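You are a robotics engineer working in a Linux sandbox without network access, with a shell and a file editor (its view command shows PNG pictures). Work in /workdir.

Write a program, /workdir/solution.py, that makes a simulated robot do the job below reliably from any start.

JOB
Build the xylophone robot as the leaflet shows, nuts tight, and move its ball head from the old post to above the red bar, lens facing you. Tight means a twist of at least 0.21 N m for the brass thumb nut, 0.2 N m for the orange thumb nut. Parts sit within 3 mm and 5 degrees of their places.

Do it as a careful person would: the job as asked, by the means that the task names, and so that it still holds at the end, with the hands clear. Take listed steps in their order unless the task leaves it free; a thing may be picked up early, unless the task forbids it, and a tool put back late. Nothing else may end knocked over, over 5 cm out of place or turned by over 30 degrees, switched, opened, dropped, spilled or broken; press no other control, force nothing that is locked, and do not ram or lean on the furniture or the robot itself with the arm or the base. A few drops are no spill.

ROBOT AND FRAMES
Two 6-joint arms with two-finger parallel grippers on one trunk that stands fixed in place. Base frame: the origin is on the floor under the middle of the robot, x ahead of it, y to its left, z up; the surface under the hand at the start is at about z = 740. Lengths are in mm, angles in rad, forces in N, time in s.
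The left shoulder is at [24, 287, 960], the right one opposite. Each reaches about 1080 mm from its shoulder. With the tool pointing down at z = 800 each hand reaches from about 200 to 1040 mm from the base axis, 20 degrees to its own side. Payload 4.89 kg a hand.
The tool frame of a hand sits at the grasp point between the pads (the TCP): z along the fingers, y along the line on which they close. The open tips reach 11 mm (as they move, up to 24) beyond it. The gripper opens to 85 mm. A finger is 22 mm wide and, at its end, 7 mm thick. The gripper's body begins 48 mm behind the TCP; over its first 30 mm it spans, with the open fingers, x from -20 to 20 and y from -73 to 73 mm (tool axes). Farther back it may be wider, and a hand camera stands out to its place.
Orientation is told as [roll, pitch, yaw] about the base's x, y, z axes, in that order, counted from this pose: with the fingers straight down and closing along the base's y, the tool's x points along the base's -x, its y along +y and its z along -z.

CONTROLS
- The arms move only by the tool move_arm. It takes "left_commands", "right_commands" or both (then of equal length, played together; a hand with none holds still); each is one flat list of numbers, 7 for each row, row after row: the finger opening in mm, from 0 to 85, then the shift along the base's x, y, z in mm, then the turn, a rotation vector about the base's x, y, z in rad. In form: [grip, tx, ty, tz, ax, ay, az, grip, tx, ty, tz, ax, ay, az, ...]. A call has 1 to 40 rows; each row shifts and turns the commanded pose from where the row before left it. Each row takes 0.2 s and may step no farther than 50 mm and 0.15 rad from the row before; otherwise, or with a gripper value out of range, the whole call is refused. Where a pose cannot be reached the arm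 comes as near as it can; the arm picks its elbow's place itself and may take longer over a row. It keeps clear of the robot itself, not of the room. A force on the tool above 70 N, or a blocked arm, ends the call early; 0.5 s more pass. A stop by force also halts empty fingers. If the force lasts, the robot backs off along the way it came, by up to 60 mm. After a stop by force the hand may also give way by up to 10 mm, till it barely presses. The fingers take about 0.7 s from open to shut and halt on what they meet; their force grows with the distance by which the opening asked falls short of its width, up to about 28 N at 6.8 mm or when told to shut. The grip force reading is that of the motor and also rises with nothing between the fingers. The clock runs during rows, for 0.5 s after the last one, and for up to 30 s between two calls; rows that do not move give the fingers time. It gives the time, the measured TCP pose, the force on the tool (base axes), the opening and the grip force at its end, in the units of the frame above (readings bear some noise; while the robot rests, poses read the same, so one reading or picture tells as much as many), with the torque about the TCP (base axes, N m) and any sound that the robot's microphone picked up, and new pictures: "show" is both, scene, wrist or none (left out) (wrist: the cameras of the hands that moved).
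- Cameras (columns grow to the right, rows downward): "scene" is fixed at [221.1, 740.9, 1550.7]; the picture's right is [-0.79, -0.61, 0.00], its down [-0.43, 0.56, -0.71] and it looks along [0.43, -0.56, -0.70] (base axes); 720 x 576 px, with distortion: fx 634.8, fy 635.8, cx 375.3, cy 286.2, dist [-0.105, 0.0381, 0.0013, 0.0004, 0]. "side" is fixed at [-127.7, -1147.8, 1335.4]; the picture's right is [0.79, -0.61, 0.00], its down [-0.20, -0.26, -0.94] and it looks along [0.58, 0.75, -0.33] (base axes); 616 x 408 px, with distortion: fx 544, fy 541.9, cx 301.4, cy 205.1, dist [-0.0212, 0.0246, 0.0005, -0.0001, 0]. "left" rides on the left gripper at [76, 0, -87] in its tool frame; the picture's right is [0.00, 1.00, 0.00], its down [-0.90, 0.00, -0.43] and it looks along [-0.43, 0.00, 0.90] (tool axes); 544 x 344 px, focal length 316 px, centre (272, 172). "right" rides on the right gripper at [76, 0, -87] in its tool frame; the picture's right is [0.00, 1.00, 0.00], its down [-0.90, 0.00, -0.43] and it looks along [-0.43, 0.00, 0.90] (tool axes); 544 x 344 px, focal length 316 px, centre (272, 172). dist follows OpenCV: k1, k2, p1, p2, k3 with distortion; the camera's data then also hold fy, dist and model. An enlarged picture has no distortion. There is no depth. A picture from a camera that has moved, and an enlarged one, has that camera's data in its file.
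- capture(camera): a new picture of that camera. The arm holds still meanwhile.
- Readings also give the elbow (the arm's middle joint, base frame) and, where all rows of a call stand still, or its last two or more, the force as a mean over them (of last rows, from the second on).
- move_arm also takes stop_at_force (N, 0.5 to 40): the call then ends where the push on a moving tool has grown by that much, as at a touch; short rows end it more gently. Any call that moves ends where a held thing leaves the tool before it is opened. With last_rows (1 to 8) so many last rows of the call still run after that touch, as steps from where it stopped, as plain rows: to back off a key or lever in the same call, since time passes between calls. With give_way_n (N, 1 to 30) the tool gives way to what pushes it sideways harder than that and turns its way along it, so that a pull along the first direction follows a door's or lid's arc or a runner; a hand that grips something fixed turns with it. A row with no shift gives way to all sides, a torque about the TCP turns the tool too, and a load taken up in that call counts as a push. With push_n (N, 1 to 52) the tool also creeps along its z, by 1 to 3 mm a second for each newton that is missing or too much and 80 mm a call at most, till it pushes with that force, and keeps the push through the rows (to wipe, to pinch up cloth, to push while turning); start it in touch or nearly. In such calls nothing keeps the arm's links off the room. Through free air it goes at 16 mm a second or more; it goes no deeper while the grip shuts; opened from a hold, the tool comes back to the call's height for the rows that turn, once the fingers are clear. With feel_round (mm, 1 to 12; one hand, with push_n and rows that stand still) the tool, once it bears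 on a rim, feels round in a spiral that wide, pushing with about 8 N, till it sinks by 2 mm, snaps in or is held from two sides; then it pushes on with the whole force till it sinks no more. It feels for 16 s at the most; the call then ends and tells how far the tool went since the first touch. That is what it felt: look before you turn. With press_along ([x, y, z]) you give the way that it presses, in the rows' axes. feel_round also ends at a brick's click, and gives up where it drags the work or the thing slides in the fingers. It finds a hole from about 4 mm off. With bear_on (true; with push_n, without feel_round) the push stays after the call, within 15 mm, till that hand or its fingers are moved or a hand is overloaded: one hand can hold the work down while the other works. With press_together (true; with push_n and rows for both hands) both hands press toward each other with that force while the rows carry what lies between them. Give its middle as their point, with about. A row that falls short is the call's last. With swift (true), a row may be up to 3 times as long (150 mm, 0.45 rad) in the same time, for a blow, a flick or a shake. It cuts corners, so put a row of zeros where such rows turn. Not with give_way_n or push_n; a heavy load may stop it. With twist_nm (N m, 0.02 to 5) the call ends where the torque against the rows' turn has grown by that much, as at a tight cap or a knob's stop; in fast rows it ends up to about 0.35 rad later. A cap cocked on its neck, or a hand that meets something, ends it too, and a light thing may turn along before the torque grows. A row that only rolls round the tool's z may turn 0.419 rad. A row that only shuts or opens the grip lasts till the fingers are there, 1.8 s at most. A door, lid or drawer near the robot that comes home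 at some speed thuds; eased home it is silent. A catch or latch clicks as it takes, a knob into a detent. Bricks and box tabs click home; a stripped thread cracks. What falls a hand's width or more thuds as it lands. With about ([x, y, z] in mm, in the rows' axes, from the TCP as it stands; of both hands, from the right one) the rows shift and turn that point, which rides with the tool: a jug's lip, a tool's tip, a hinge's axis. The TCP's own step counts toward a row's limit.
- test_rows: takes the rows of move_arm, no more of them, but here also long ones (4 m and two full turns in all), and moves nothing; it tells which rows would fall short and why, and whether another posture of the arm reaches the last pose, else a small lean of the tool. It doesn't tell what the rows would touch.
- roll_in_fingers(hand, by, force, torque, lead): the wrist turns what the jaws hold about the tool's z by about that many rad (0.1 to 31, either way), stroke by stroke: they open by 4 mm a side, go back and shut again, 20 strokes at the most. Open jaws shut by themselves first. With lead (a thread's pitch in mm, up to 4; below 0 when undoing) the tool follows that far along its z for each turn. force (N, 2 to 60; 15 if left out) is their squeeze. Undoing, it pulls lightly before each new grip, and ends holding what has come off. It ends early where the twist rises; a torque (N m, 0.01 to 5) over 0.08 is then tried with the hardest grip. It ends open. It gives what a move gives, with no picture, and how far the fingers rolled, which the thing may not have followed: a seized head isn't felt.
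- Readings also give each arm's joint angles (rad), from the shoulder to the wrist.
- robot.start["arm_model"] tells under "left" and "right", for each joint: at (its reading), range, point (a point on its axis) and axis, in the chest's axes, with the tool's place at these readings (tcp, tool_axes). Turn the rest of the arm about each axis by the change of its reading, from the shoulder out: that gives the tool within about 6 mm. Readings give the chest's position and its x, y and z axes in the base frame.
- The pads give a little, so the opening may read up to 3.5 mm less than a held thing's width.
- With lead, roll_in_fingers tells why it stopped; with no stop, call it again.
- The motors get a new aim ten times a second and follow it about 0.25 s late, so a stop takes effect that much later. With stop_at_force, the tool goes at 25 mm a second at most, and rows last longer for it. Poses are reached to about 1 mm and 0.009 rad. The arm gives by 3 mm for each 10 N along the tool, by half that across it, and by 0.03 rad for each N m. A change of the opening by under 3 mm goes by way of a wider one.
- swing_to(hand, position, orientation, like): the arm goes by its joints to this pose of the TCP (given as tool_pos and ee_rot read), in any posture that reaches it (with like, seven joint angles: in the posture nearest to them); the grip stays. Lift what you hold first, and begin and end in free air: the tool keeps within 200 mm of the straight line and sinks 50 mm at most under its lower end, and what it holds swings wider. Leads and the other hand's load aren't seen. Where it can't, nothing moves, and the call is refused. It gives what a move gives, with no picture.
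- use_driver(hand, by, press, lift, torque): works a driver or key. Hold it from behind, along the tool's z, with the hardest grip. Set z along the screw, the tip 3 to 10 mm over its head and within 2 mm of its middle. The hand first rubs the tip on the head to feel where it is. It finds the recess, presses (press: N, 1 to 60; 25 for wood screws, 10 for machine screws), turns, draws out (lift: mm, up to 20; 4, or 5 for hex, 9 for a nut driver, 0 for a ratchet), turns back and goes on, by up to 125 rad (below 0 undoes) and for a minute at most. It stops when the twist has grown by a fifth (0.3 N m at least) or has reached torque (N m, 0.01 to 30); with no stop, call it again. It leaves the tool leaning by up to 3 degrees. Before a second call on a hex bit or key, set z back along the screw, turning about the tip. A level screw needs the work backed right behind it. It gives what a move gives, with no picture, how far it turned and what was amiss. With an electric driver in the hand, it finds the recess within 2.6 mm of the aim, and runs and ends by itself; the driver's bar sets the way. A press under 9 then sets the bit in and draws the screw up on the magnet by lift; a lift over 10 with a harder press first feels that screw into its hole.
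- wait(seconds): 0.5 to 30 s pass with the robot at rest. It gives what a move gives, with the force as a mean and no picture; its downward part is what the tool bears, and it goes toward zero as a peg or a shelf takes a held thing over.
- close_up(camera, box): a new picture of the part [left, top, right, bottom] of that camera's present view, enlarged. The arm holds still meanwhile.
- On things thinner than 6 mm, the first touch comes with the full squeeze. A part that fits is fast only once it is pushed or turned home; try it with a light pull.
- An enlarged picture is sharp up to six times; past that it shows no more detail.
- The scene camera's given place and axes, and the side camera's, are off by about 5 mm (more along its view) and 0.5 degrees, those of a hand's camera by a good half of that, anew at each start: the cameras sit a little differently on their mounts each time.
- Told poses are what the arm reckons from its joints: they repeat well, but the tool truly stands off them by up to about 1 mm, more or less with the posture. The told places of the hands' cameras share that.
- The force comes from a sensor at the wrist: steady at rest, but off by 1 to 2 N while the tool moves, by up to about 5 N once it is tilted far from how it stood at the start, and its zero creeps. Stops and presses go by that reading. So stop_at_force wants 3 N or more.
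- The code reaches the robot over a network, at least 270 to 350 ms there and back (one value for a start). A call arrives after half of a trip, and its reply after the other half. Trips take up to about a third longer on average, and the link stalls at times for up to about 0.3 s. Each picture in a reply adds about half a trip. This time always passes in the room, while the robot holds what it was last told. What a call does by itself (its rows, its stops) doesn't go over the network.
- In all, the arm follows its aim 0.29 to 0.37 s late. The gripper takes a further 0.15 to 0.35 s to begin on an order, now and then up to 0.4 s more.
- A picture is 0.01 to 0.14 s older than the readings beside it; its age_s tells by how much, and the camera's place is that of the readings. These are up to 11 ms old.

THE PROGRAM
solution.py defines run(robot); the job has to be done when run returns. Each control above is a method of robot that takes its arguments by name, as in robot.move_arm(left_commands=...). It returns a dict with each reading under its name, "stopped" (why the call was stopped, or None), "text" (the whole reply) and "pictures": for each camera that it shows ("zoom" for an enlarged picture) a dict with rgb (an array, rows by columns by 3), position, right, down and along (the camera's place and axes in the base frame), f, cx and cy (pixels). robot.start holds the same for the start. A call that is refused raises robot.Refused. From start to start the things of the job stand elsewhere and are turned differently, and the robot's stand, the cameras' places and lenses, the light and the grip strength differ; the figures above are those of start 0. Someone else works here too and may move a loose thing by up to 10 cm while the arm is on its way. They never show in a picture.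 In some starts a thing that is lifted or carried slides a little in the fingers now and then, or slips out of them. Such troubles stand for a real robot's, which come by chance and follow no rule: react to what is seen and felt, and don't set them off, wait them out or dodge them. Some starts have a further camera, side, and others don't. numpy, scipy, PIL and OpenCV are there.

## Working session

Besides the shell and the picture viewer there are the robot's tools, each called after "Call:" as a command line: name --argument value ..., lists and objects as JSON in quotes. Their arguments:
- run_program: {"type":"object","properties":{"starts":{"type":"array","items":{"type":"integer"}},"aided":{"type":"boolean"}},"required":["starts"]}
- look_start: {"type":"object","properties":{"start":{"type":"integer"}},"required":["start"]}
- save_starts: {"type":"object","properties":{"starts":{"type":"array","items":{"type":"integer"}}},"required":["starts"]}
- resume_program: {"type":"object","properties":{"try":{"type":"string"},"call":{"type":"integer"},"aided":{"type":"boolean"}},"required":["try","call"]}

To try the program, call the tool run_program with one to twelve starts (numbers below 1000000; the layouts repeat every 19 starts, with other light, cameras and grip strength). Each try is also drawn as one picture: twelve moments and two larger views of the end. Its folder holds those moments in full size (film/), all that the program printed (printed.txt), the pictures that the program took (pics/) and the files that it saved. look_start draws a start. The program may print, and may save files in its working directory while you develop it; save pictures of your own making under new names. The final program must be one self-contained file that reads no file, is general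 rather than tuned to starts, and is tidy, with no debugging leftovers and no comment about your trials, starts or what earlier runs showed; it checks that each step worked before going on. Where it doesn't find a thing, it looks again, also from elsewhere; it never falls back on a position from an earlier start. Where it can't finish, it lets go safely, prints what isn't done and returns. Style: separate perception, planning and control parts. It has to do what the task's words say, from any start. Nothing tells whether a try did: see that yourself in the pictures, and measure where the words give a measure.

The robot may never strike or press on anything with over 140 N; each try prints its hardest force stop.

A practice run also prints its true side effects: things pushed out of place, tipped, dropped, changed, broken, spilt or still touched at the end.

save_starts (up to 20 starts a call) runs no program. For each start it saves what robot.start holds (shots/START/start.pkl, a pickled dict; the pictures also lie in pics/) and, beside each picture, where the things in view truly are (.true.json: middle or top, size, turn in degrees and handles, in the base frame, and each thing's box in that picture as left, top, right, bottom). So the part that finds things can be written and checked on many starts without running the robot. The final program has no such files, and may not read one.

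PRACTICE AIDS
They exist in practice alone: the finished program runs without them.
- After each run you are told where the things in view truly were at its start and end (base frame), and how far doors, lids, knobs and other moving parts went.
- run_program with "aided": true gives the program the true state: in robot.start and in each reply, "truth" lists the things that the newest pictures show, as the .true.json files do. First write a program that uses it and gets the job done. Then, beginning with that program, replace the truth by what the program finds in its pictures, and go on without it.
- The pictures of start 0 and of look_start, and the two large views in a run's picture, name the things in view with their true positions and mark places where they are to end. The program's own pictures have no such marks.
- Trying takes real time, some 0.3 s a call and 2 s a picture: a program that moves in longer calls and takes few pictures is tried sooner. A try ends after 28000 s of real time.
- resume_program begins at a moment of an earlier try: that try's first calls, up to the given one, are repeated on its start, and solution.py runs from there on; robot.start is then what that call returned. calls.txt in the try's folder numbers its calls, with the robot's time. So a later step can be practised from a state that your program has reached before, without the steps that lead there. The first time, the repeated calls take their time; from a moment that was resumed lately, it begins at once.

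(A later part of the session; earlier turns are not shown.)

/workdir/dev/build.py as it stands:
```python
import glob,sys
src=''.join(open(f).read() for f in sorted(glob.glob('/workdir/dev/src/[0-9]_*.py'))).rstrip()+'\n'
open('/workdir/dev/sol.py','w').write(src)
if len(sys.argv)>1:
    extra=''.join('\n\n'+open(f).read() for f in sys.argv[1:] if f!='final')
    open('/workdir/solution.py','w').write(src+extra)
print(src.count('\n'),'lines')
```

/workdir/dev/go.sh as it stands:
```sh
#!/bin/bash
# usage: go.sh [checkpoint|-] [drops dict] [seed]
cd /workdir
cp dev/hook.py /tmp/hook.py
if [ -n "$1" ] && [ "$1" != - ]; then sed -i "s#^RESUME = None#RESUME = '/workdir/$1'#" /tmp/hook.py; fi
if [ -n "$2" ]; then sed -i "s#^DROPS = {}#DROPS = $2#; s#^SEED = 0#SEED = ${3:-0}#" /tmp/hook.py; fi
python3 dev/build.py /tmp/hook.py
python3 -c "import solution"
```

```bash
cd /workdir; cat dev/src/5_planning.py; ls runs/052_start1053/ck_*; grep -n "STEP head" -A60 runs/052_start1053/log.txt | cut -c1-260 | head -70
```

```text
# ======================================================================================
# Planning
# ======================================================================================

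DOWN = np.diag([-1.0, 1.0, -1.0, 1.0])


def tool_pose(place, yaw=0.0, pitch=0.0):
    """At no yaw and pitch the fingers point down and the camera is on the robot's side."""
    return pose(place, yaw, pitch) @ DOWN


@functools.lru_cache(None)
def hand_skin(opening):
    return np.r_[fingers(opening).skin(4), HAND_BACK.skin(12)]


class Reach:
    """The poses that one arm can take."""

    def __init__(self, side, shoulder, scene, missed):
        self.sign, self.shoulder, self.scene = (1 if side == "left" else -1), shoulder, scene
        self.missed = missed  # poses that the arm has fallen short of

    def wrist(self, place, along):
        """The axis of the wrist's middle joint, and how far the arm is stretched."""
        point = place - 242 * along - self.shoulder
        offset = np.arcsin(133 / max(133, np.hypot(*point[:2])))
        azimuth = np.arctan2(point[1], point[0]) + self.sign * offset
        x, y = -np.sin(azimuth), np.cos(azimuth)
        normal, axis = np.array([x, y, 0]), np.array([[0, 0, y], [0, 0, -x], [-y, x, 0]]) @ along
        axis /= norm(axis)
        return axis, norm(point + 100 * axis - normal * (normal @ point))

    def roll(self, T):
        axis = self.wrist(T[:3, 3], T[:3, 2])[0]
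        return np.arctan2(axis @ T[:3, 1], axis @ T[:3, 0])

    def crossing(self, T):
        """How far the wrist is from the shoulder, toward the robot's other side."""
        return self.sign * (self.shoulder - T[:3, 3] + 242 * T[:3, 2])[1]

    def allows(self, T, leeway=0.0):
        """Whether the pose is well within the joints' ranges, with the wrist clear of things."""
        axis, stretch = self.wrist(T[:3, 3], T[:3, 2])
        joint = T[:3, 3] - 242 * T[:3, 2] + 100 * axis
        room = 100 if joint[2] > 260 else min(joint[2], self.scene.gap(joint[None], enough=100))
        return (290 - 60 * leeway < stretch < 805 + 6 * leeway and room > 95 - 20 * leeway
                and abs(self.roll(T)) < 2.92 + 0.08 * leeway
                and self.crossing(T) < 680 + 50 * leeway
                and (leeway or not any(is_near(T, other, 40) for other in self.missed)))

    def between(self, A, B, shares):
        """Poses on the straight way from A to B that keep the last joint within its range."""
        poses, rolls = [], (self.roll(A), self.roll(B))
        for share in shares:
            mixed = A + share * (B - A)
            place, along = mixed[:3, 3], unit(mixed[:3, 2])
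            unrolled = from_axes(place, np.cross(along, self.wrist(place, along)[0]), along)
            poses.append(unrolled @ pose(yaw=-rolls[0] - share * (rolls[1] - rolls[0])))
        return poses

    def steps(self, A, B, length, angle):
        """The way from A to B in steps of at most this length and angle."""
        count = int(max(norm(B[:3, 3] - A[:3, 3]) / length, norm(turn_between(A, B)) / angle)) + 1
        for _ in range(4):
            poses = self.between(A, B, np.arange(1, count + 1) / count)
            widest = max(norm(turn_between(*pair)) for pair in zip([A] + poses, poses))
            if widest <= angle:
                break
            count = int(count * min(4, widest / angle)) + 1
        return poses


class Scene:
    """All that is known to stand on the table."""

    def __init__(self):
        self.bodies = [Body("xylophone", np.eye(4), fixed=True)]
        self.clue = None  # where a part was last known to be that has gone missing

    def loose(self, kind=None):
        return [body for body in self.bodies if not body.fixed and kind in (None, body.kind)]

    def lose(self, body):
        """Forgets a part that is not as it seemed, so that it is looked for again."""
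        if body in self.bodies:
            self.bodies.remove(body)
        self.clue = body.middle

    def gap(self, points, skip=(), enough=30.0):
        """The least distance from the points to any thing or to the wall behind the table."""
        low, high = points.min(0), points.max(0)
        least = min(enough, TABLE[1, 0] + 25 - high[0])
        for body in self.bodies:
            shape, middle = body.shape, body.middle
            if body in skip or norm(middle - middle.clip(low, high)) > shape.radius + least:
                continue
            local = apply(inv(body.T), points)
            near = (abs(local - shape.middle) < np.ptp(shape.corners, axis=0) / 2 + enough).all(1)
            if near.any():
                least = min(least, shape.distance(local[near]).min())
        return least


def plan_route(scene, reach, skin, start, goal, margin=12.0):
    """Tool poses that lead from start to goal with the skin's points clear of everything.

    Longer ways go high enough to pass over loose parts that are not where they were seen.
    """
    def gap(T):
        points = apply(T, skin)
        return min(scene.gap(points), points[:, 2].min())

    known, ends = {}, [(T[:3, 3], gap(T) - 1.5) for T in (start, goal)]

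    def needed(T):
        """The margin, or less near an end of the way that is closer to things itself."""
        return min(margin, *(there + max(0, norm(T[:3, 3] - place) - 60) / 4
                             + norm(T[:2, 3] - place[:2]) / 8 for place, there in ends))

    def is_clear(A, B):
        key = A.tobytes() + B.tobytes()
        if key not in known:
            poses = reach.steps(A, B, 10, 0.08)
            known[key] = (all(reach.allows(T, leeway=1) for T in poses[len(poses) // 8:])
                          and all(gap(T) > needed(T) for T in poses[::-3] + poses))
        return known[key]

    def exits(T, height):
        """Ways from a pose up to a height, each with its drawback."""
        rise = max(0, height - T[2, 3])
        toward = unit((reach.shoulder - T[:3, 3]) * [1, 1, 0])
        ways = [(pull / 2, [shifted(T, rise * Z + pull * toward)]) for pull in (0, 70, 180)]
        if rise > 40:
            half = backed_off(T, rise / 2)
            ways += [(20 + pull / 2, [half, shifted(half, rise / 2 * Z + pull * toward)])
                     for pull in (0, 90)]
        return ways

    low, high = sorted((start[2, 3], goal[2, 3]))
    if norm((goal - start)[:2, 3]) > 30:
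        low = max(low, 68 - min((skin @ T[2, :3]).min() for T in (start, goal)))
        high = max(low, high)
    routes = []
    for height in [low, high, *np.arange(high + 25, 400, 35)]:
        pairs = itertools.product(exits(start, height), exits(goal, height))
        for (cost, up), (more, down) in pairs:
            route = [start, *up, *down[::-1], goal]
            length = sum(norm(B[:3, 3] - A[:3, 3]) for A, B in zip(route, route[1:]))
            routes.append((length + height + cost + more, route))
    for _, route in sorted(routes, key=by_cost):
        legs = [(A, B) for A, B in zip(route, route[1:]) if not np.allclose(A, B)]
        if all(is_clear(*leg) for leg in legs):
            return [leg[1] for leg in legs]
    return None


def viewpoints(scene, reach, skin, target, distance, yaw=0.0, pitch=0.0, row=120):
    """Free tool poses, the nearest to the wished one first, that show target in a picture row."""
    ray = unit(np.array([0, (row - PICTURE[1] / 2) / FOCAL, 1]))
    in_tool = apply(CAMERA_MOUNT, distance * ray)
    changes = grid(span(3.0, 0.5), span(0.6, 0.15))
    for more_yaw, more_pitch in sorted(changes, key=lambda c: abs(c[0]) + 2.5 * abs(c[1])):
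        T = tool_pose(target, yaw + more_yaw, pitch + more_pitch) @ pose(-in_tool)
        points = apply(T, skin)
        if reach.allows(T) and min(scene.gap(points), points[:, 2].min()) > 20:
            yield T


HOVER = 65  # how far back from its grasp the hand stops to look
Grasp = namedtuple("Grasp", "cost tool width opening")
Plan = namedtuple("Plan", "cost arm body grasp goal is_final")


def by_cost(option):
    return option[0]


def backed_off(tool, by):
    return shifted(tool, -by * tool[:3, 2])


def lean_of(tool):
    return np.arccos(np.clip(-tool[2, 2], -1, 1))


def strain(reach, tool):
    stretch = reach.wrist(tool[:3, 3], tool[:3, 2])[1]
    excess = max(0, stretch - 760, 400 - stretch, reach.crossing(tool) - 590)
    return stretch / 300 + excess / 25 + 0.3 * abs(reach.roll(tool))


def hand_gap(scene, tool, opening, skip):
    """The least distance of the hand from the table and from all things but one."""
    points = apply(tool, hand_skin(opening))
    return scene.gap(points, [skip], 12) if points[:, 2].min() > 1.5 else -1.0


def nip_poses(body, nip, leans, offsets):
    """Tool poses that hold a body at a nip, each with its drawback."""
    across, point = body.T[:3, :3] @ nip.axis, apply(body.T, nip.point)
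    if abs(across[2]) > 0.55:
        return
    for y, lean, dip, offset in itertools.product((across, -across), leans, (7, 4, 2), offsets):
        cos, sin = np.cos(lean), np.sin(lean)
        aside = (11 - dip / (cos + abs(sin))) * np.clip(lean / 0.5, -1, 1) + offset
        if abs(aside) < 8.5:
            behind_tip = (dip - 11 * abs(sin) + aside * sin) / cos
            in_tool = np.array([-aside, 0, fingertip(nip.width) - max(behind_tip, 2)])
            upright = from_axes(point, y, unit(y * y[2] - Z))
            cost = nip.cost + 4 * abs(lean) + 8 * abs(y[2]) + (7 - dip) ** 2 / 3 + abs(offset) / 2
            yield upright @ pose(pitch=lean) @ pose(-in_tool), cost


def free_grasps(scene, body, tool, width, cost):
    """The grasps at a tool pose whose open fingers come down clear of everything."""
    for play in (14, 7):
        opening = int(min(85, width + play))
        hand = apply(inv(body.T) @ tool, hand_skin(opening))
        gap = hand_gap(scene, tool, opening, body)
        if gap > 1.5:
            gap = min(gap, *(hand_gap(scene, backed_off(tool, by), opening, body)
                             for by in (15, 35, HOVER)))
        if gap > 1.5 and body.shape.distance(hand).min() > 1.5:
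            yield Grasp(cost + max(0, 9 - gap) ** 2 / 12 + (14 - play) / 5, tool, width, opening)
        if gap > 9:
            return


def plan_grasps(scene, arm, body, nips, leans=(0,), offsets=(0,)):
    """Yields the grasps of a body that an arm can reach, the best first."""
    reach, now, ready = arm.reach, arm.tool, []
    options = [(cost + strain(reach, tool) + 0.4 * norm(turn_between(now, tool)), tool, nip.width)
               for nip in nips for tool, cost in nip_poses(body, nip, leans, offsets)]
    for cost, tool, width in sorted(options, key=by_cost):
        while ready and ready[0].cost < cost:
            yield ready.pop(0)
        if reach.allows(tool) and reach.allows(backed_off(tool, HOVER)):
            ready = sorted([*ready, *free_grasps(scene, body, tool, width, cost)], key=by_cost)
    yield from ready


def can_put(scene, reach, body, tool, width, way, entry, leeway=0.0):
    """Whether the hand can bring a body to this pose of the tool, let go and leave."""
    poses = tool, shifted(tool, -(entry + 12) * way), backed_off(tool, HOVER)
    return (all(reach.allows(T, leeway) for T in poses)
            and all(hand_gap(scene, T, int(width + 8), body) > 1 for T in poses))


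def spins(kind, goal):
    return [goal] if KIT[kind].repeats else [goal @ pose(yaw=yaw) for yaw in span(PI, PI / 12)]


def plan_fitting(scene, arm, body, step, goal, *freedom):
    """The best way for an arm to take an upright body straight to its goal."""
    options, reach = [], arm.reach
    nips = [nip for nip in KIT[body.kind].nips if nip.firm and body.T[2, 2] > 0.95]
    for grasp in itertools.islice(plan_grasps(scene, arm, body, nips, *freedom), 60):
        for spun in spins(body.kind, goal):
            tool = spun @ inv(body.T) @ grasp.tool
            if lean_of(tool) < step.lean - 0.02 and reach.allows(tool):
                cost = grasp.cost + strain(reach, tool) + 1 + tool[0, 0]
                options.append((Plan(cost, arm, body, grasp, spun, True), tool))
    for plan, tool in sorted(options, key=lambda option: option[0].cost):
        if can_put(scene, reach, body, tool, plan.grasp.width, step.way, step.entry):
            return plan
    return None


def free_places(scene, reaches, body):
    """Poses on the open table, in easy reach and near the body, each with its drawback."""
    def is_handy(place):
        T = tool_pose(place)
        return all(330 < reach.wrist(place, -Z)[1] < 720 and reach.crossing(T) < 610
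                   and reach.allows(T) for reach in reaches)

    spots = at_height(grid(np.arange(-380, 100, 30.0), np.arange(-420, 560, 30.0)), 0)
    spots = spots[[is_handy(spot + 30 * Z) for spot in spots]]
    room = [scene.gap(spot[None] + 5 * Z, [body], body.shape.radius + 65) for spot in spots]
    spots = spots[np.argsort(norm(spots - body.middle, axis=1) / 10 - room)][:4]
    return [(k, pose(spot, yaw)) for k, spot in enumerate(spots) for yaw in span(PI, PI / 4)[1:]]


def can_right(scene, reach, body, goal):
    """Whether the hand could lean in from the top of a body that lies on its side at this pose."""
    place, yaw = apply(goal, body.shape.middle) + 25 * Z, np.arctan2(goal[1, 2], goal[0, 2])
    return any(reach.allows(T) and reach.allows(backed_off(T, HOVER + 20))
               and hand_gap(scene, T, 50, body) > 1
               for T in (tool_pose(place, yaw, 0.8), tool_pose(place, yaw + PI, -0.8)))


def plan_setting_down(scene, reach, body, held, width, places, liked, budget=np.inf):
    """Where to set down a body that is at this pose in the tool, as upright and as liked as can be.

    A link or the head may be left leaning so that it tips over onto its underside, and a nut or
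    the collar a few mm over the table, if the fingertips touch first.
    """
    across, options = held[1, :3], []
    ups, hand = KIT[body.kind].rests, apply(inv(held), hand_skin(int(width + 8)))
    if not KIT[body.kind].repeats and abs(across[2]) < 0.5:
        ups = [Z, unit(np.cross(across, Z)), unit(np.cross(Z, across)), *ups[2:]]
    elif body.kind.endswith("link"):
        ups = ups + [unit(0.8 * Z + side) for side in (Y, -Y)] + [unit(Z + X), unit(Z - X)]
    elif body.kind == "head":
        ups = ups + [unit(Z + 0.35 * side) for side in at_height(circle(1, sides=8), 0)]
    for up in ups:
        rise = max(0, (body.shape.corners @ up).min() - (hand @ up).min() + 1.6)
        lean = np.arccos(np.clip(-up @ held[2, :3], -1, 1))
        no_gain = up[2] < min(0.9, body.T[2, 2] + 0.5)
        least = 20 * norm(up - Z) + rise + 2 * lean + 40 * no_gain
        if least > budget or lean > 1.1 or rise > (6 if body.shape.radius < 20 else 0):
            continue
        rest = resting(body.shape, up)
        for drawback, place in places:
            goal = place @ rest
            tool = shifted(goal @ inv(held), rise * Z)
            drawback += KIT[body.kind].repeats * norm((liked - goal)[:3, :3]) / 2
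            options.append((least + drawback + strain(reach, tool), goal, tool))
    for cost, goal, tool in sorted(options, key=by_cost):
        if (cost < budget and can_put(scene, reach, body, tool, width, -Z, 0)
                and (abs(goal[2, 2]) > 0.5 or can_right(scene, reach, body, goal))):
            return cost, goal
    return None


def plan_regrasp(scene, arms, arm, body, goal):
    """The best way for an arm to take a body to an open place, and to right it if it lies.

    If the goal is too far for this arm, the place is one that the arm nearest to it reaches too.
    """
    plan, reach, over_goal = None, arm.reach, tool_pose(goal[:3, 3] + 160 * Z)
    nearest = min((other.reach for other in arms), key=lambda other: strain(other, over_goal))
    places = free_places(scene, [reach] if reach.allows(over_goal) else [reach, nearest], body)
    for grasp in plan_grasps(scene, arm, body, KIT[body.kind].nips, span(1.05, 0.15), span(5, 5)):
        budget = plan.cost - grasp.cost - 6 if plan else np.inf
        if budget < (2 if body.T[2, 2] > -0.5 else 30):
            break
        held = inv(grasp.tool) @ body.T
        found = plan_setting_down(scene, reach, body, held, grasp.width, places, goal, budget)
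        if found:
            plan = Plan(grasp.cost + found[0] + 4, arm, body, grasp, found[1], False)
    return plan


def plan_taking(scene, arms, bodies, step, goal):
    """Which of the bodies to take for a step, with which arm, how, and where to."""
    def rank(plan):
        nearness = norm(plan.body.middle - plan.arm.tool[:3, 3]) / 60
        return plan.cost + min(nearness, 4) + 40 * max(0, 0.55 - plan.body.sureness)

    def is_poor(plans):
        return not any(plan and (plan.grasp.cost < 7 or plan.body.moved) for plan in plans)

    pairs = list(itertools.product(arms, bodies))
    plans = [plan_regrasp(scene, arms, arm, body, goal) for arm, body in pairs if body.askew]
    if any(plans):
        return min(filter(None, plans), key=rank)
    plans = [plan_fitting(scene, *pair, step, goal) for pair in pairs]
    if is_poor(plans) and not step.thread:
        plans += [plan_fitting(scene, *pair, step, goal, span(0.3, 0.15), span(5, 5))
                  for pair in pairs]
    if is_poor(plans):
        plans += [plan_regrasp(scene, arms, *pair, goal) for pair in pairs]
    return min(filter(None, plans), key=rank, default=None)


def plan_step(scene, arms, step, goal):
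    """Parts that lie askew go first, by way of the open table, where their pose is certain."""
    bodies = scene.loose(step.kind)
    return (plan_taking(scene, arms, [body for body in bodies if body.askew], step, goal)
            or plan_taking(scene, arms, [body for body in bodies if not body.askew], step, goal))


runs/052_start1053/ck_118.pkl
runs/052_start1053/ck_135.pkl
runs/052_start1053/ck_151.pkl
runs/052_start1053/ck_167.pkl
runs/052_start1053/ck_186.pkl
runs/052_start1053/ck_205.pkl
runs/052_start1053/ck_222.pkl
runs/052_start1053/ck_238.pkl
runs/052_start1053/ck_268.pkl
runs/052_start1053/ck_287.pkl
runs/052_start1053/ck_317.pkl
runs/052_start1053/ck_340.pkl
runs/052_start1053/ck_46.pkl
runs/052_start1053/ck_64.pkl
runs/052_start1053/ck_80.pkl
runs/052_start1053/ck_99.pkl
217:[340] STEP head cpu 83 t 1110.4
218-[342]  take right head [   4.78 -106.73   66.  ] rpy[ 0.    0.   90.25] sure 0.84 cost 2.6 w 56 open 70 lean 0.00
219-[344]    move_arm right {'stop_at_force': 5} t 1123.2 pos [789.6, -273.7, 834.2] F [-0.5, 0.3, 0.8] w 69.9 stop: None heard: None
220-[346]   held [-0.04  0.   28.87] rpy[180.    -0.23   0.15] w 52.8
221-[347] PRINT the arm fell short of where it was to go
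222-[347]  set_down [-288.75   -0.      0.  ] rpy[  0.   0. 180.]
223-[348]   !! set_down the arm fell short of where it was to go
224-[348] PRINT the arm fell short of where it was to go
225-[348]  set_down [-289.12   30.88    0.  ] rpy[   0.    0. -135.]
226-[350]    fit_in_hand head sup 0.48 seen 404 d [ 1.1  -3.27 -2.26] [-0.   -1.19  0.02]
227-[352]    move_arm right {'stop_at_force': 3} t 1142.9 pos [495.2, -136.6, 785.0] F [-1.0, 0.0, 0.1] w 47.6 stop: stopped in row 2 (right hand): the force on the tool changed by as much as was asked; the commanded pose now lies on the row's line, as far alo
228-[357]    review -head[-290.   30.   25.]
229-[357] PRINT the head is not as it was seen
230-[357]  search ('head', 0.0) [-283.67   35.94   24.99]
231-[364]    spot head 1 117480 cpu 13 0.53 [-270.   45.   25.] up [0. 0. 1.] | 0.50 [70. 47. 25.] up [0. 0. 1.]
232-[370]    spot head 314 245 cpu 233 0.71 [-273.   48.   25.] up [-0.5 -0.  -0.9]
233-[370]    plan None cpu 97
234-[370] PRINT no head is seen that the hands can take
235-[370]    plan None cpu 76
236-[370] PRINT no head is seen that the hands can take
237-[370]    plan None cpu 80
238-[370] PRINT no head is seen that the hands can take
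239-[370]    plan None cpu 77
240-[370] PRINT no head is seen that the hands can take
241-[370]    plan None cpu 68
242-[370] PRINT no head is seen that the hands can take
243-[370]    plan None cpu 82
244-[370] PRINT no head is seen that the hands can take
245-[370]    plan None cpu 94
246-[370] PRINT no head is seen that the hands can take
247-[370]    plan None cpu 108
248-[370] PRINT no head is seen that the hands can take
249-[370]    plan None cpu 102
250-[370] PRINT no head is seen that the hands can take
251-[370]   !! do giving up on the head
252-[370]   !! do giving up on the head
253-[370] PRINT giving up on the head
254-[371] PRINT not done: head
255-[371] END cpu 1122
```

```bash
cd /workdir; sed -n 338,372p runs/052_start1053/calls.txt | cut -c1-250; dev/go.sh runs/052_start1053/ck_340.pkl; cat dev/lg.sh
```

```text
338 1110.8 s capture
339 1111.3 s capture
340 1111.9 s close_up
341 1116.0 s move_arm
342 1116.4 s capture
343 1119.9 s move_arm
344 1123.2 s move_arm
345 1125.5 s move_arm
346 1127.6 s move_arm
347 1133.1 s move_arm
348 1136.9 s move_arm
349 1139.5 s move_arm
350 1139.8 s close_up
351 1141.5 s move_arm
352 1142.9 s move_arm
353 1144.9 s move_arm
354 1147.1 s move_arm
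355 1151.7 s move_arm
356 1157.0 s move_arm
357 1157.3 s capture
358 1164.4 s move_arm
359 1168.7 s move_arm
360 1169.1 s capture
361 1172.8 s move_arm
362 1173.1 s capture
363 1176.8 s move_arm
364 1177.1 s capture
365 1195.8 s move_arm
366 1196.1 s capture
367 1199.8 s move_arm
368 1200.2 s capture
369 1203.8 s move_arm
370 1204.1 s capture
371 1238.0 s move_arm
2099 lines
#!/bin/bash
sed -e "s/stopped in row \([0-9]*\) ([a-z]* hand): the force on the tool changed.*heard/TOUCH r\1 heard/" -e "s/ heard: None//" -e "s/stop: None//" -e "s/   */ /g" -e "s/'//g" "$1" | grep -v '^\[[0-9]*\] scene' | cut -c1-${2:-200}
```

Call:
resume_program --try "052_start1053" --call 340

```text
start 1053: the program ran to its end; ended at 1744 s after 147 calls; force stops 0; side effects: none; picture: runs/055_start1053/film.png
truly, at the start (base frame, mm): neck column middle [582.0, -221.0, 767.0], turned 166.0 degrees; lower neck link middle [886.0, -543.0, 758.0], turned -33.0 degrees; upper neck link middle [715.0, -449.0, 758.0], turned -176.0 degrees; head collar middle [665.0, -390.0, 746.0], turned -76.0 degrees; ball head middle [790.0, -271.0, 832.0], turned 180.0 degrees; striker carriage middle [742.0, 341.0, 755.0], turned 4.0 degrees; striker solenoid middle [505.0, 72.0, 760.0], turned -49.0 degrees; striker mallet middle [677.0, 135.0, 757.0], turned -93.0 degrees; striker carriage middle [872.0, 391.0, 755.0], turned 17.0 degrees; striker solenoid middle [797.0, 386.0, 760.0], turned -23.0 degrees; striker mallet middle [680.0, 197.0, 757.0], turned -93.0 degrees; striker carriage middle [902.0, 196.0, 755.0], turned 81.0 degrees; striker solenoid middle [594.0, 308.0, 760.0], turned -64.0 degrees; striker mallet middle [683.0, 259.0, 757.0], turned -93.0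 degrees; brass thumb nut middle [640.0, -548.0, 747.0], turned -93.0 degrees; orange thumb nut middle [457.0, -214.0, 747.0], turned 114.0 degrees
truly, at the end (base frame, mm): neck column middle [786.0, -166.0, 807.0], turned 166.0 degrees; lower neck link middle [755.0, -196.0, 853.0], turned -136.0 degrees; upper neck link middle [696.0, -194.0, 865.0], turned 133.0 degrees; head collar middle [667.0, -163.0, 865.0], turned -30.0 degrees; ball head middle [665.0, -164.0, 897.0], turned -90.0 degrees; striker carriage middle [789.0, -67.0, 795.0], turned -90.0 degrees; striker solenoid middle [805.0, -67.0, 815.0], turned -32.0 degrees; striker mallet middle [726.0, -67.0, 801.0], turned -90.0 degrees; striker carriage middle [789.0, -1.0, 795.0], turned -90.0 degrees; striker solenoid middle [805.0, 65.0, 815.0], turned -23.0 degrees; striker mallet middle [726.0, 65.0, 801.0], turned -90.0 degrees; striker carriage middle [789.0, 65.0, 795.0], turned -90.0 degrees; striker solenoid middle [805.0, -1.0, 815.0], turned -79.0 degrees; striker mallet middle [726.0, -1.0, 801.0], turned -90.0 degrees; brass thumb nut middle [786.0, -166.0, 854.0], turned -163.0 degrees; orange thumb nut middle [725.0, -225.0, 866.0], turned 129.0 degrees
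the head slipped out of the fingers
the fingers did not close on the head
the head slipped out of the fingers
the head slipped out of the fingers
the xylophone robot is built
```

```bash
cd /workdir; dev/lg.sh runs/055_start1053/log.txt 220
```

```text
[340] STEP head cpu 1 t 1111.9
[342] take right head [ 4.71 -106.71 66. ] rpy[ 0. 0. 90.21] sure 0.84 cost 2.6 w 56 open 70 lean 0.00
[344] move_arm right {stop_at_force: 5} t 1124.1 pos [789.7, -273.0, 834.4] F [-0.8, -0.2, 0.1] w 69.9 
[346] held [-0.35 0. 29.08] rpy[180. 0.23 -0.2 ] w 53.3
[347] move_arm right {} t 1129.8 pos [790.4, -273.9, 905.1] F [-0.3, -1.1, -0.4] w 0.0 stop: stopped in row 3 (right hand): the held thing left the tool; the commanded pose is now the measured one
[348] PRINT the head slipped out of the fingers
[348] search (head, 0.4) [ 4.94 -106.59 152.58]
[354] spot head 3 117480 cpu 68 0.65 [ 6. -108. 92.] up [-0. 0. 1.] | 0.38 [ 287. -596. 26.] up [-0.6 0. -0.8]
[360] spot head 315 243 cpu 136 0.75 [ 6. -106. 92.] up [0. 0. 1.]
[360] plan regrasp right cost 10.0 lean 0.00 -> [ -19.12 -239.12 0. ] rpy[ 0. 0. -135.] cpu 4
[362] plan regrasp right cost 10.5 lean 0.15 -> [ -19.12 -239.12 0. ] rpy[ 0. 0. -135.] cpu 4
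[362] take right head [ 5.44 -106.59 66.37] rpy[-0.03 -0.24 29.42] sure 0.86 cost 3.1 w 56 open 70 lean 0.15
[364] move_arm right {stop_at_force: 5} t 1231.2 pos [791.0, -274.0, 835.4] F [-0.1, 0.3, 0.2] w 70.5 
[367] !! take the fingers did not close on the head
[367] !! take the fingers did not close on the head
[367] PRINT the fingers did not close on the head
[367] search (head, -0.4) [ 6.43 -106.02 91.37]
[373] spot head 3 117480 cpu 69 0.70 [ 6. -108. 91.] up [-0. 0.1 1. ] | 0.39 [ 74. 100. 29.] up [-1. 0. 0.]
[379] spot head 315 242 cpu 119 0.72 [ 5. -105. 92.] up [-0. -0. 1.]
[379] plan regrasp right cost 10.4 lean 0.03 -> [ -19.12 -239.12 0. ] rpy[ 0. 0. -135.] cpu 5
[381] plan regrasp right cost 9.8 lean 0.00 -> [ -19.12 -239.12 0. ] rpy[ 0. 0. -135.] cpu 5
[381] take right head [ 5.58 -106.3 66.32] rpy[-0.14 -0.1 92.82] sure 0.85 cost 2.7 w 56 open 70 lean 0.00
[383] move_arm right {stop_at_force: 5} t 1337.7 pos [791.1, -273.7, 834.8] F [-0.7, 0.0, 0.9] w 70.5 
[385] held [ 0.25 -0. 29.33] rpy[-179.85 0.33 179.96] w 55.6
[385] set_down [ -19.12 -239.12 0. ] rpy[ 0. 0. -135.]
[386] move_arm right {} t 1350.0 pos [769.4, -386.3, 904.5] F [-0.6, -0.3, 0.1] w 0.0 stop: stopped in row 33 (right hand): the held thing left the tool; the commanded pose is now the measured one heard: thud
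[387] !! set_down the head slipped out of the fingers
[387] PRINT the head slipped out of the fingers
[387] search (head, 0.0) [ -5.63 -162.84 152.55]
[393] spot head 3 117480 cpu 69 0.70 [ 27. -253. 26.] up [-0.6 0. -0.8] | 0.47 [ 75. 125. 29.] up [-1. 0. 0.]
[399] spot head 315 243 cpu 333 0.71 [ 27. -254. 25.] up [-0.5 -0. -0.9]
[399] plan regrasp right cost 44.0 lean 0.15 -> [ -37.67 -287.67 30.5 ] rpy[-45. 90. 0.] cpu 4
[401] plan regrasp right cost 43.6 lean 0.15 -> [ -37.67 -287.67 30.5 ] rpy[-45. 90. 0.] cpu 5
[401] take right head [ 17.24 -256.45 47.09] rpy[ 179.4 26.53 -164.55] sure 0.65 cost 3.1 w 56 open 70 lean 0.15
[403] move_arm right {stop_at_force: 5} t 1450.8 pos [809.8, -421.2, 786.7] F [-0.2, 0.7, 0.6] w 69.9 
[405] held [ 7.31 -0. 1.13] rpy[ 0.12 -35.13 -0.09] w 55.1
[405] set_down [ -37.67 -287.67 30.5 ] rpy[-45. 90. 0.]
[407] fit_in_hand head sup 0.79 seen 335 d [-0.55 -0.24 0.55] [0.24 0.79 0.07]
[409] move_arm right {stop_at_force: 3} t 1464.6 pos [749.7, -452.0, 776.4] F [-1.6, -0.9, 3.7] w 55.1 stop: TOUCH r7
[411] plan regrasp right cost 17.4 lean 0.75 -> [ -21.25 -270. 0. ] rpy[0. 0. 0.] cpu 2
[413] plan regrasp right cost 16.7 lean 0.75 -> [ -21.25 -270. 0. ] rpy[0. 0. 0.] cpu 2
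[413] take right head [ -38.64 -287.17 30.5 ] rpy[-44.8 90. 0. ] sure 0.82 cost 8.2 w 56 open 70 lean 0.75
[415] move_arm right {stop_at_force: 5} t 1485.1 pos [766.1, -434.8, 783.5] F [-0.1, 0.7, 0.1] w 70.5 
[417] held [10.79 -0. 28.63] rpy[-179.98 -46.91 -179.88] w 55.9
[417] set_down [ -21.25 -270. 0. ] rpy[0. 0. 0.]
[419] fit_in_hand head sup 0.85 seen 356 d [-1.24 -0.27 2.17] [-0.11 -0.21 0.15]
[421] move_arm right {stop_at_force: 3} t 1500.5 pos [749.0, -437.4, 768.7] F [-1.4, -0.5, 1.1] w 55.9 stop: TOUCH r7
[425] take right head [ -23.11 -269.96 0. ] rpy[0. 0. 0.28] sure 0.86 cost 10.8 w 57 open 71 lean 0.00
[427] move_arm right {stop_at_force: 5} t 1517.9 pos [762.3, -436.6, 775.2] F [-0.4, 0.3, 1.3] w 71.5 
[429] held [ 0.07 0. 35.99] rpy[179.82 -0.25 15.01] w 54.1
[430] move_arm right {} t 1528.6 pos [635.6, -240.0, 938.3] F [-0.4, 0.1, -0.2] w 0.0 stop: stopped in row 27 (right hand): the held thing left the tool; the commanded pose is now the measured one heard: thud
[431] PRINT the head slipped out of the fingers
[431] search (head, 0.0) [ -87.23 -170.16 140.32]
[437] spot head 3 117480 cpu 37 0.65 [-110. -71. 58.] up [-1. -0. -0.1] | 0.42 [82. 26. 29.] up [-1. 0. 0.]
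[443] spot head 315 245 cpu 259 0.65 [-110. -70. 59.] up [-0.6 0.8 -0.1]
[443] plan regrasp right cost 90.3 lean 0.41 -> [-134.99 -240. 30.5 ] rpy[-0. 90. 0.] cpu 21
[445] plan regrasp right cost 90.1 lean 0.42 -> [-134.99 -240. 30.5 ] rpy[-0. 90. 0.] cpu 21
[445] take right head [-131.33 -82.84 62.98] rpy[100.4 36.47 124.35] sure 0.79 cost 13.7 w 57 open 71 lean 0.42
[447] move_arm right {stop_at_force: 5} t 1644.5 pos [675.7, -244.7, 812.5] F [-0.7, 0.4, 2.5] w 70.7 
[449] held [23.5 -0. 7.58] rpy[-57.46 -55.87 62. ] w 55.9
[449] set_down [-134.99 -240. 30.5 ] rpy[-0. 90. 0.]
[451] fit_in_hand head sup 0.70 seen 311 d [-0.58 -0.09 0.1 ] [0.28 1.99 0.69]
[453] move_arm right {stop_at_force: 3} t 1658.6 pos [670.4, -399.2, 782.9] F [-1.0, -0.1, -0.8] w 55.6 stop: TOUCH r7
[455] plan regrasp right cost 14.8 lean 0.90 -> [-110.88 -239.12 0. ] rpy[ 0. 0. -45.] cpu 2
[457] plan regrasp right cost 14.3 lean 0.90 -> [-110.88 -239.12 0. ] rpy[ 0. 0. -45.] cpu 2
[457] take right head [-135.01 -234.87 30.5 ] rpy[ 2.85 90. 0. ] sure 0.86 cost 6.1 w 56 open 70 lean 0.90
[459] move_arm right {stop_at_force: 5} t 1677.7 pos [674.0, -403.2, 784.0] F [0.5, 1.6, 3.2] w 70.5 
[461] held [ 3.59 0. 27.54] rpy[ 179.88 -38.26 -179.82] w 55.6
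[461] set_down [-110.88 -239.12 0. ] rpy[ 0. 0. -45.]
[463] fit_in_hand head sup 0.96 seen 334 d [-0.98 -0.54 1.48] [ 0.29 -0.07 -0.17]
[465] move_arm right {stop_at_force: 3} t 1692.5 pos [663.9, -394.2, 764.6] F [-1.1, -1.0, -0.7] w 55.6 stop: TOUCH r7
[469] take right head [-110.85 -236.85 0. ] rpy[ 0. 0. -44.7] sure 0.87 cost 2.4 w 56 open 70 lean 0.00
[471] move_arm right {stop_at_force: 5} t 1711.2 pos [675.0, -404.2, 768.0] F [-0.5, -0.1, 1.2] w 70.7 
[473] held [-0.23 0. 28.48] rpy[179.89 0.23 0.39] w 55.6
[475] remeasure upper link [ 0.73 -0.49 0. ] rpy[ 0. 0. -1.81]
[476] fit_in_hand head sup 0.94 seen 453 d [-0.34 -0.46 -0.09] [0.2 0. 0.04]
[476] insert goal [-118.24 2.72 130.1 ] rpy[ 0. 0. 180.] base [ 666.1 -163.99 869.44]
[478] move_arm right {stop_at_force: 4} t 1727.6 pos [666.8, -164.0, 899.2] F [-0.6, 0.6, 1.1] w 55.6 stop: TOUCH r5
[479] move_arm right {push_n: 9, give_way_n: 1.5} t 1730.2 pos [666.7, -164.1, 899.0] F [-0.5, 1.3, 8.7] w 55.6 
[481] fit_in_hand head sup 0.94 seen 453 d [0.12 0.01 0.2 ] [-0.01 0.28 -0.01]
[481] inserted True off [-0.2 0.04 0.92] rpy[-0.04 -0.23 -0. ] F [-0.4 0.2 3.7]
[486] fit_in_place head sup 0.98 seen 544 d [0.25 0.26 1.27] rpy[ 0. 0. -0.07]
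[487] PRINT the xylophone robot is built
[487] END cpu 1192
```

View /workdir/runs/055_start1053/film.png

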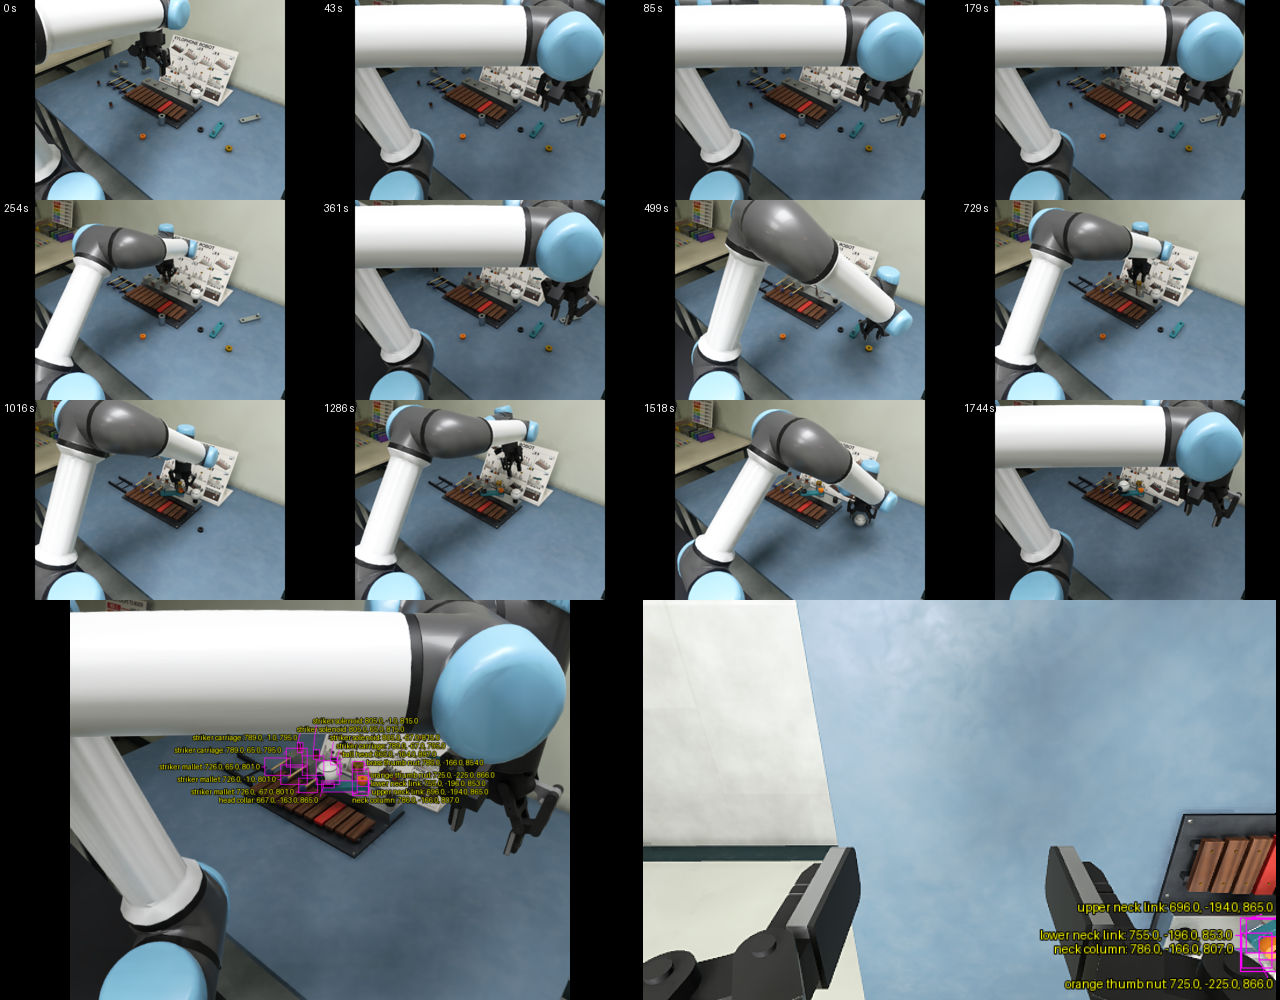

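```bash
cd /workdir; for f in runs/0[3-5]*/log.txt; do grep -A4 "take .* head" $f | grep "held" | sed "s#^#$(basename $(dirname $f)) #" ; done | awk '{print $1, $NF}' | awk '{printf "%s:%s  ", $1, $2} END {print ""}'; grep -n "def ball_head" -A22 dev/src/2_catalogue.py; grep -n "def fingertip" -A28 dev/src/2_catalogue.py; grep -h "slipped" runs/0[3-5]*/printed.txt | sort | uniq -c; grep -c slipped runs/0[3-5]*/printed.txt | grep -v ":0"
```

```text
030_start49:55.5  036_start44:55.6  037_start44:55.6  040_start1003:55.5  040_start1010:55.4  040_start1011:55.6  040_start1012:55.7  040_start1013:55.6  040_start1014:55.7  040_start1022:55.7  040_start1041:55.6  041_start1003:55.5  043_start1010:55.4  043_start1010:55.4  043_start1010:55.4  044_start1026:55.6  044_start1027:55.7  044_start1028:55.6  044_start1029:55.2  044_start1030:55.7  044_start1031:55.6  044_start1032:55.6  044_start1034:55.6  044_start1035:55.5  049_start1033:55.6  050_start1033:55.6  051_start1036:55.7  051_start1037:55.5  051_start1038:55.4  051_start1039:55.5  051_start1040:55.4  051_start1042:55.7  051_start1043:55.7  051_start1044:55.7  051_start1048:55.5  051_start1052:55.5  052_start1045:55.7  052_start1046:55.7  052_start1047:55.5  052_start1049:55.6  052_start1050:55.7  052_start1051:55.6  052_start1053:52.8  052_start1054:55.7  052_start1060:55.5  052_start1063:55.7  055_start1053:53.3  055_start1053:None  055_start1053:55.6  055_start1053:thud  055_start1053:55.1  055_start1053:55.9  055_start1053:54.1  055_start1053:thud  055_start1053:55.9  055_start1053:55.6  055_start1053:55.6  
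132:def ball_head():
133-    """Its origin is under its socket, and its lens looks along x."""
134-    shape = Shape().ball((0, 0, 23), 28, flat=23).loop(at_height(rectangle(9, 9), 0))
135-    shape.loop(at_height(circle(15.9), 0))
136-    shape.loop(at_height(circle(23.5), 38.6)).loop(at_height(circle(22.5), 40))
137-    shape.loop(ring_about_x(13, 24.9, 23)).loop(ring_about_x(9, 31, 23))
138-    shape.tubes.append((np.array([24.8, 0, 23]), np.array([29.5, 0, 23]), 13.0))
139-    return shape.solid(np.r_[ring_about_x(13, 24.8, 23, 16), ring_about_x(13, 30.5, 23, 16)])
140-
141-
142-SHAPES = {
143-    "xylophone": xylophone(),
144-    "leaflet": leaflet(),
145-    "rack": rack(),
146-    "carriage": carriage(),
147-    "solenoid": solenoid(),
148-    "mallet": mallet(),
149-    "column": sleeve(15.9, 55, 7.5),
150-    "collar": sleeve(13.8, 12, 6.1),
151-    "brass nut": thumb_nut(15, 4.25),
152-    "orange nut": thumb_nut(13, 3.25),
153-    "lower link": stud(peg(link(), (10, 10), 12, 23, (LINK, 0), 0, 2, 3), 3, 23, 36, (LINK, 0)),
154-    "upper link": peg(link(), (8, 8), 12, 37, (LINK, 0), PI / 4, 1),
15:def fingertip(opening):
16-    """How far the fingertips reach beyond the TCP."""
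17-    return -32.65 + np.sqrt(57.15**2 - (opening / 2 - 5.4) ** 2)
18-
19-
20-@functools.lru_cache(None)
21-def fingers(opening):
22-    shape, tip, inner = Shape(), fingertip(opening), opening / 2
23-    for side in (-1, 1):
24-        def slab(half_width, near, far, z):
25-            return box_corners((-half_width, half_width), (side * near, side * far), (z,))
26-
27-        shape.solid(np.r_[slab(11, inner, inner + 7, tip), slab(11, inner, inner + 7, tip - 38)])
28-        shape.solid(np.r_[slab(7, inner + 7, inner + 10, tip - 4),
29-                          slab(8, inner + 1, inner + 14, tip - 9),
30-                          slab(8, inner + 1, inner + 17, tip - 38)])
31-        shape.solid(np.r_[slab(9, inner + 2, inner + 16, tip - 36),
32-                          slab(13, inner + 2, inner + 31, tip - 44),
33-                          slab(19, inner + 1, inner + 12, tip - 46),
34-                          slab(19, 6, 30, tip - 88),
35-                          slab(14, 6, min(75, inner + 60), tip - 86)])
36-    return shape
37-
38-
39-def hand_back():
40-    """The palm, the wrist and the camera."""
41-    shape = Shape().solid(np.r_[box_corners((-20, 20), (-20, 20), (-48,)),
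42-                                box_corners((-30, 30), (-64, 64), (-85,))])
43-    shape.cylinder(44, -160, -85).cylinder(55, -300, -160)
      4 the brass nut slipped out of the fingers
      6 the carriage slipped out of the fingers
      1 the collar slipped out of the fingers
      3 the head slipped out of the fingers
      1 the lower link slipped out of the fingers
      2 the orange nut slipped out of the fingers
      7 the solenoid slipped out of the fingers
      1 the upper link slipped out of the fingers
runs/038_start1004/printed.txt:1
runs/038_start1006/printed.txt:2
runs/038_start1007/printed.txt:1
runs/038_start1008/printed.txt:2
runs/038_start1009/printed.txt:1
runs/040_start1022/printed.txt:2
runs/040_start1041/printed.txt:1
runs/042_start1018/printed.txt:1
runs/042_start1020/printed.txt:2
runs/042_start1021/printed.txt:1
runs/042_start1024/printed.txt:4
runs/044_start1027/printed.txt:1
runs/044_start1029/printed.txt:1
runs/044_start1035/printed.txt:1
runs/052_start1047/printed.txt:1
runs/055_start1053/printed.txt:3
```

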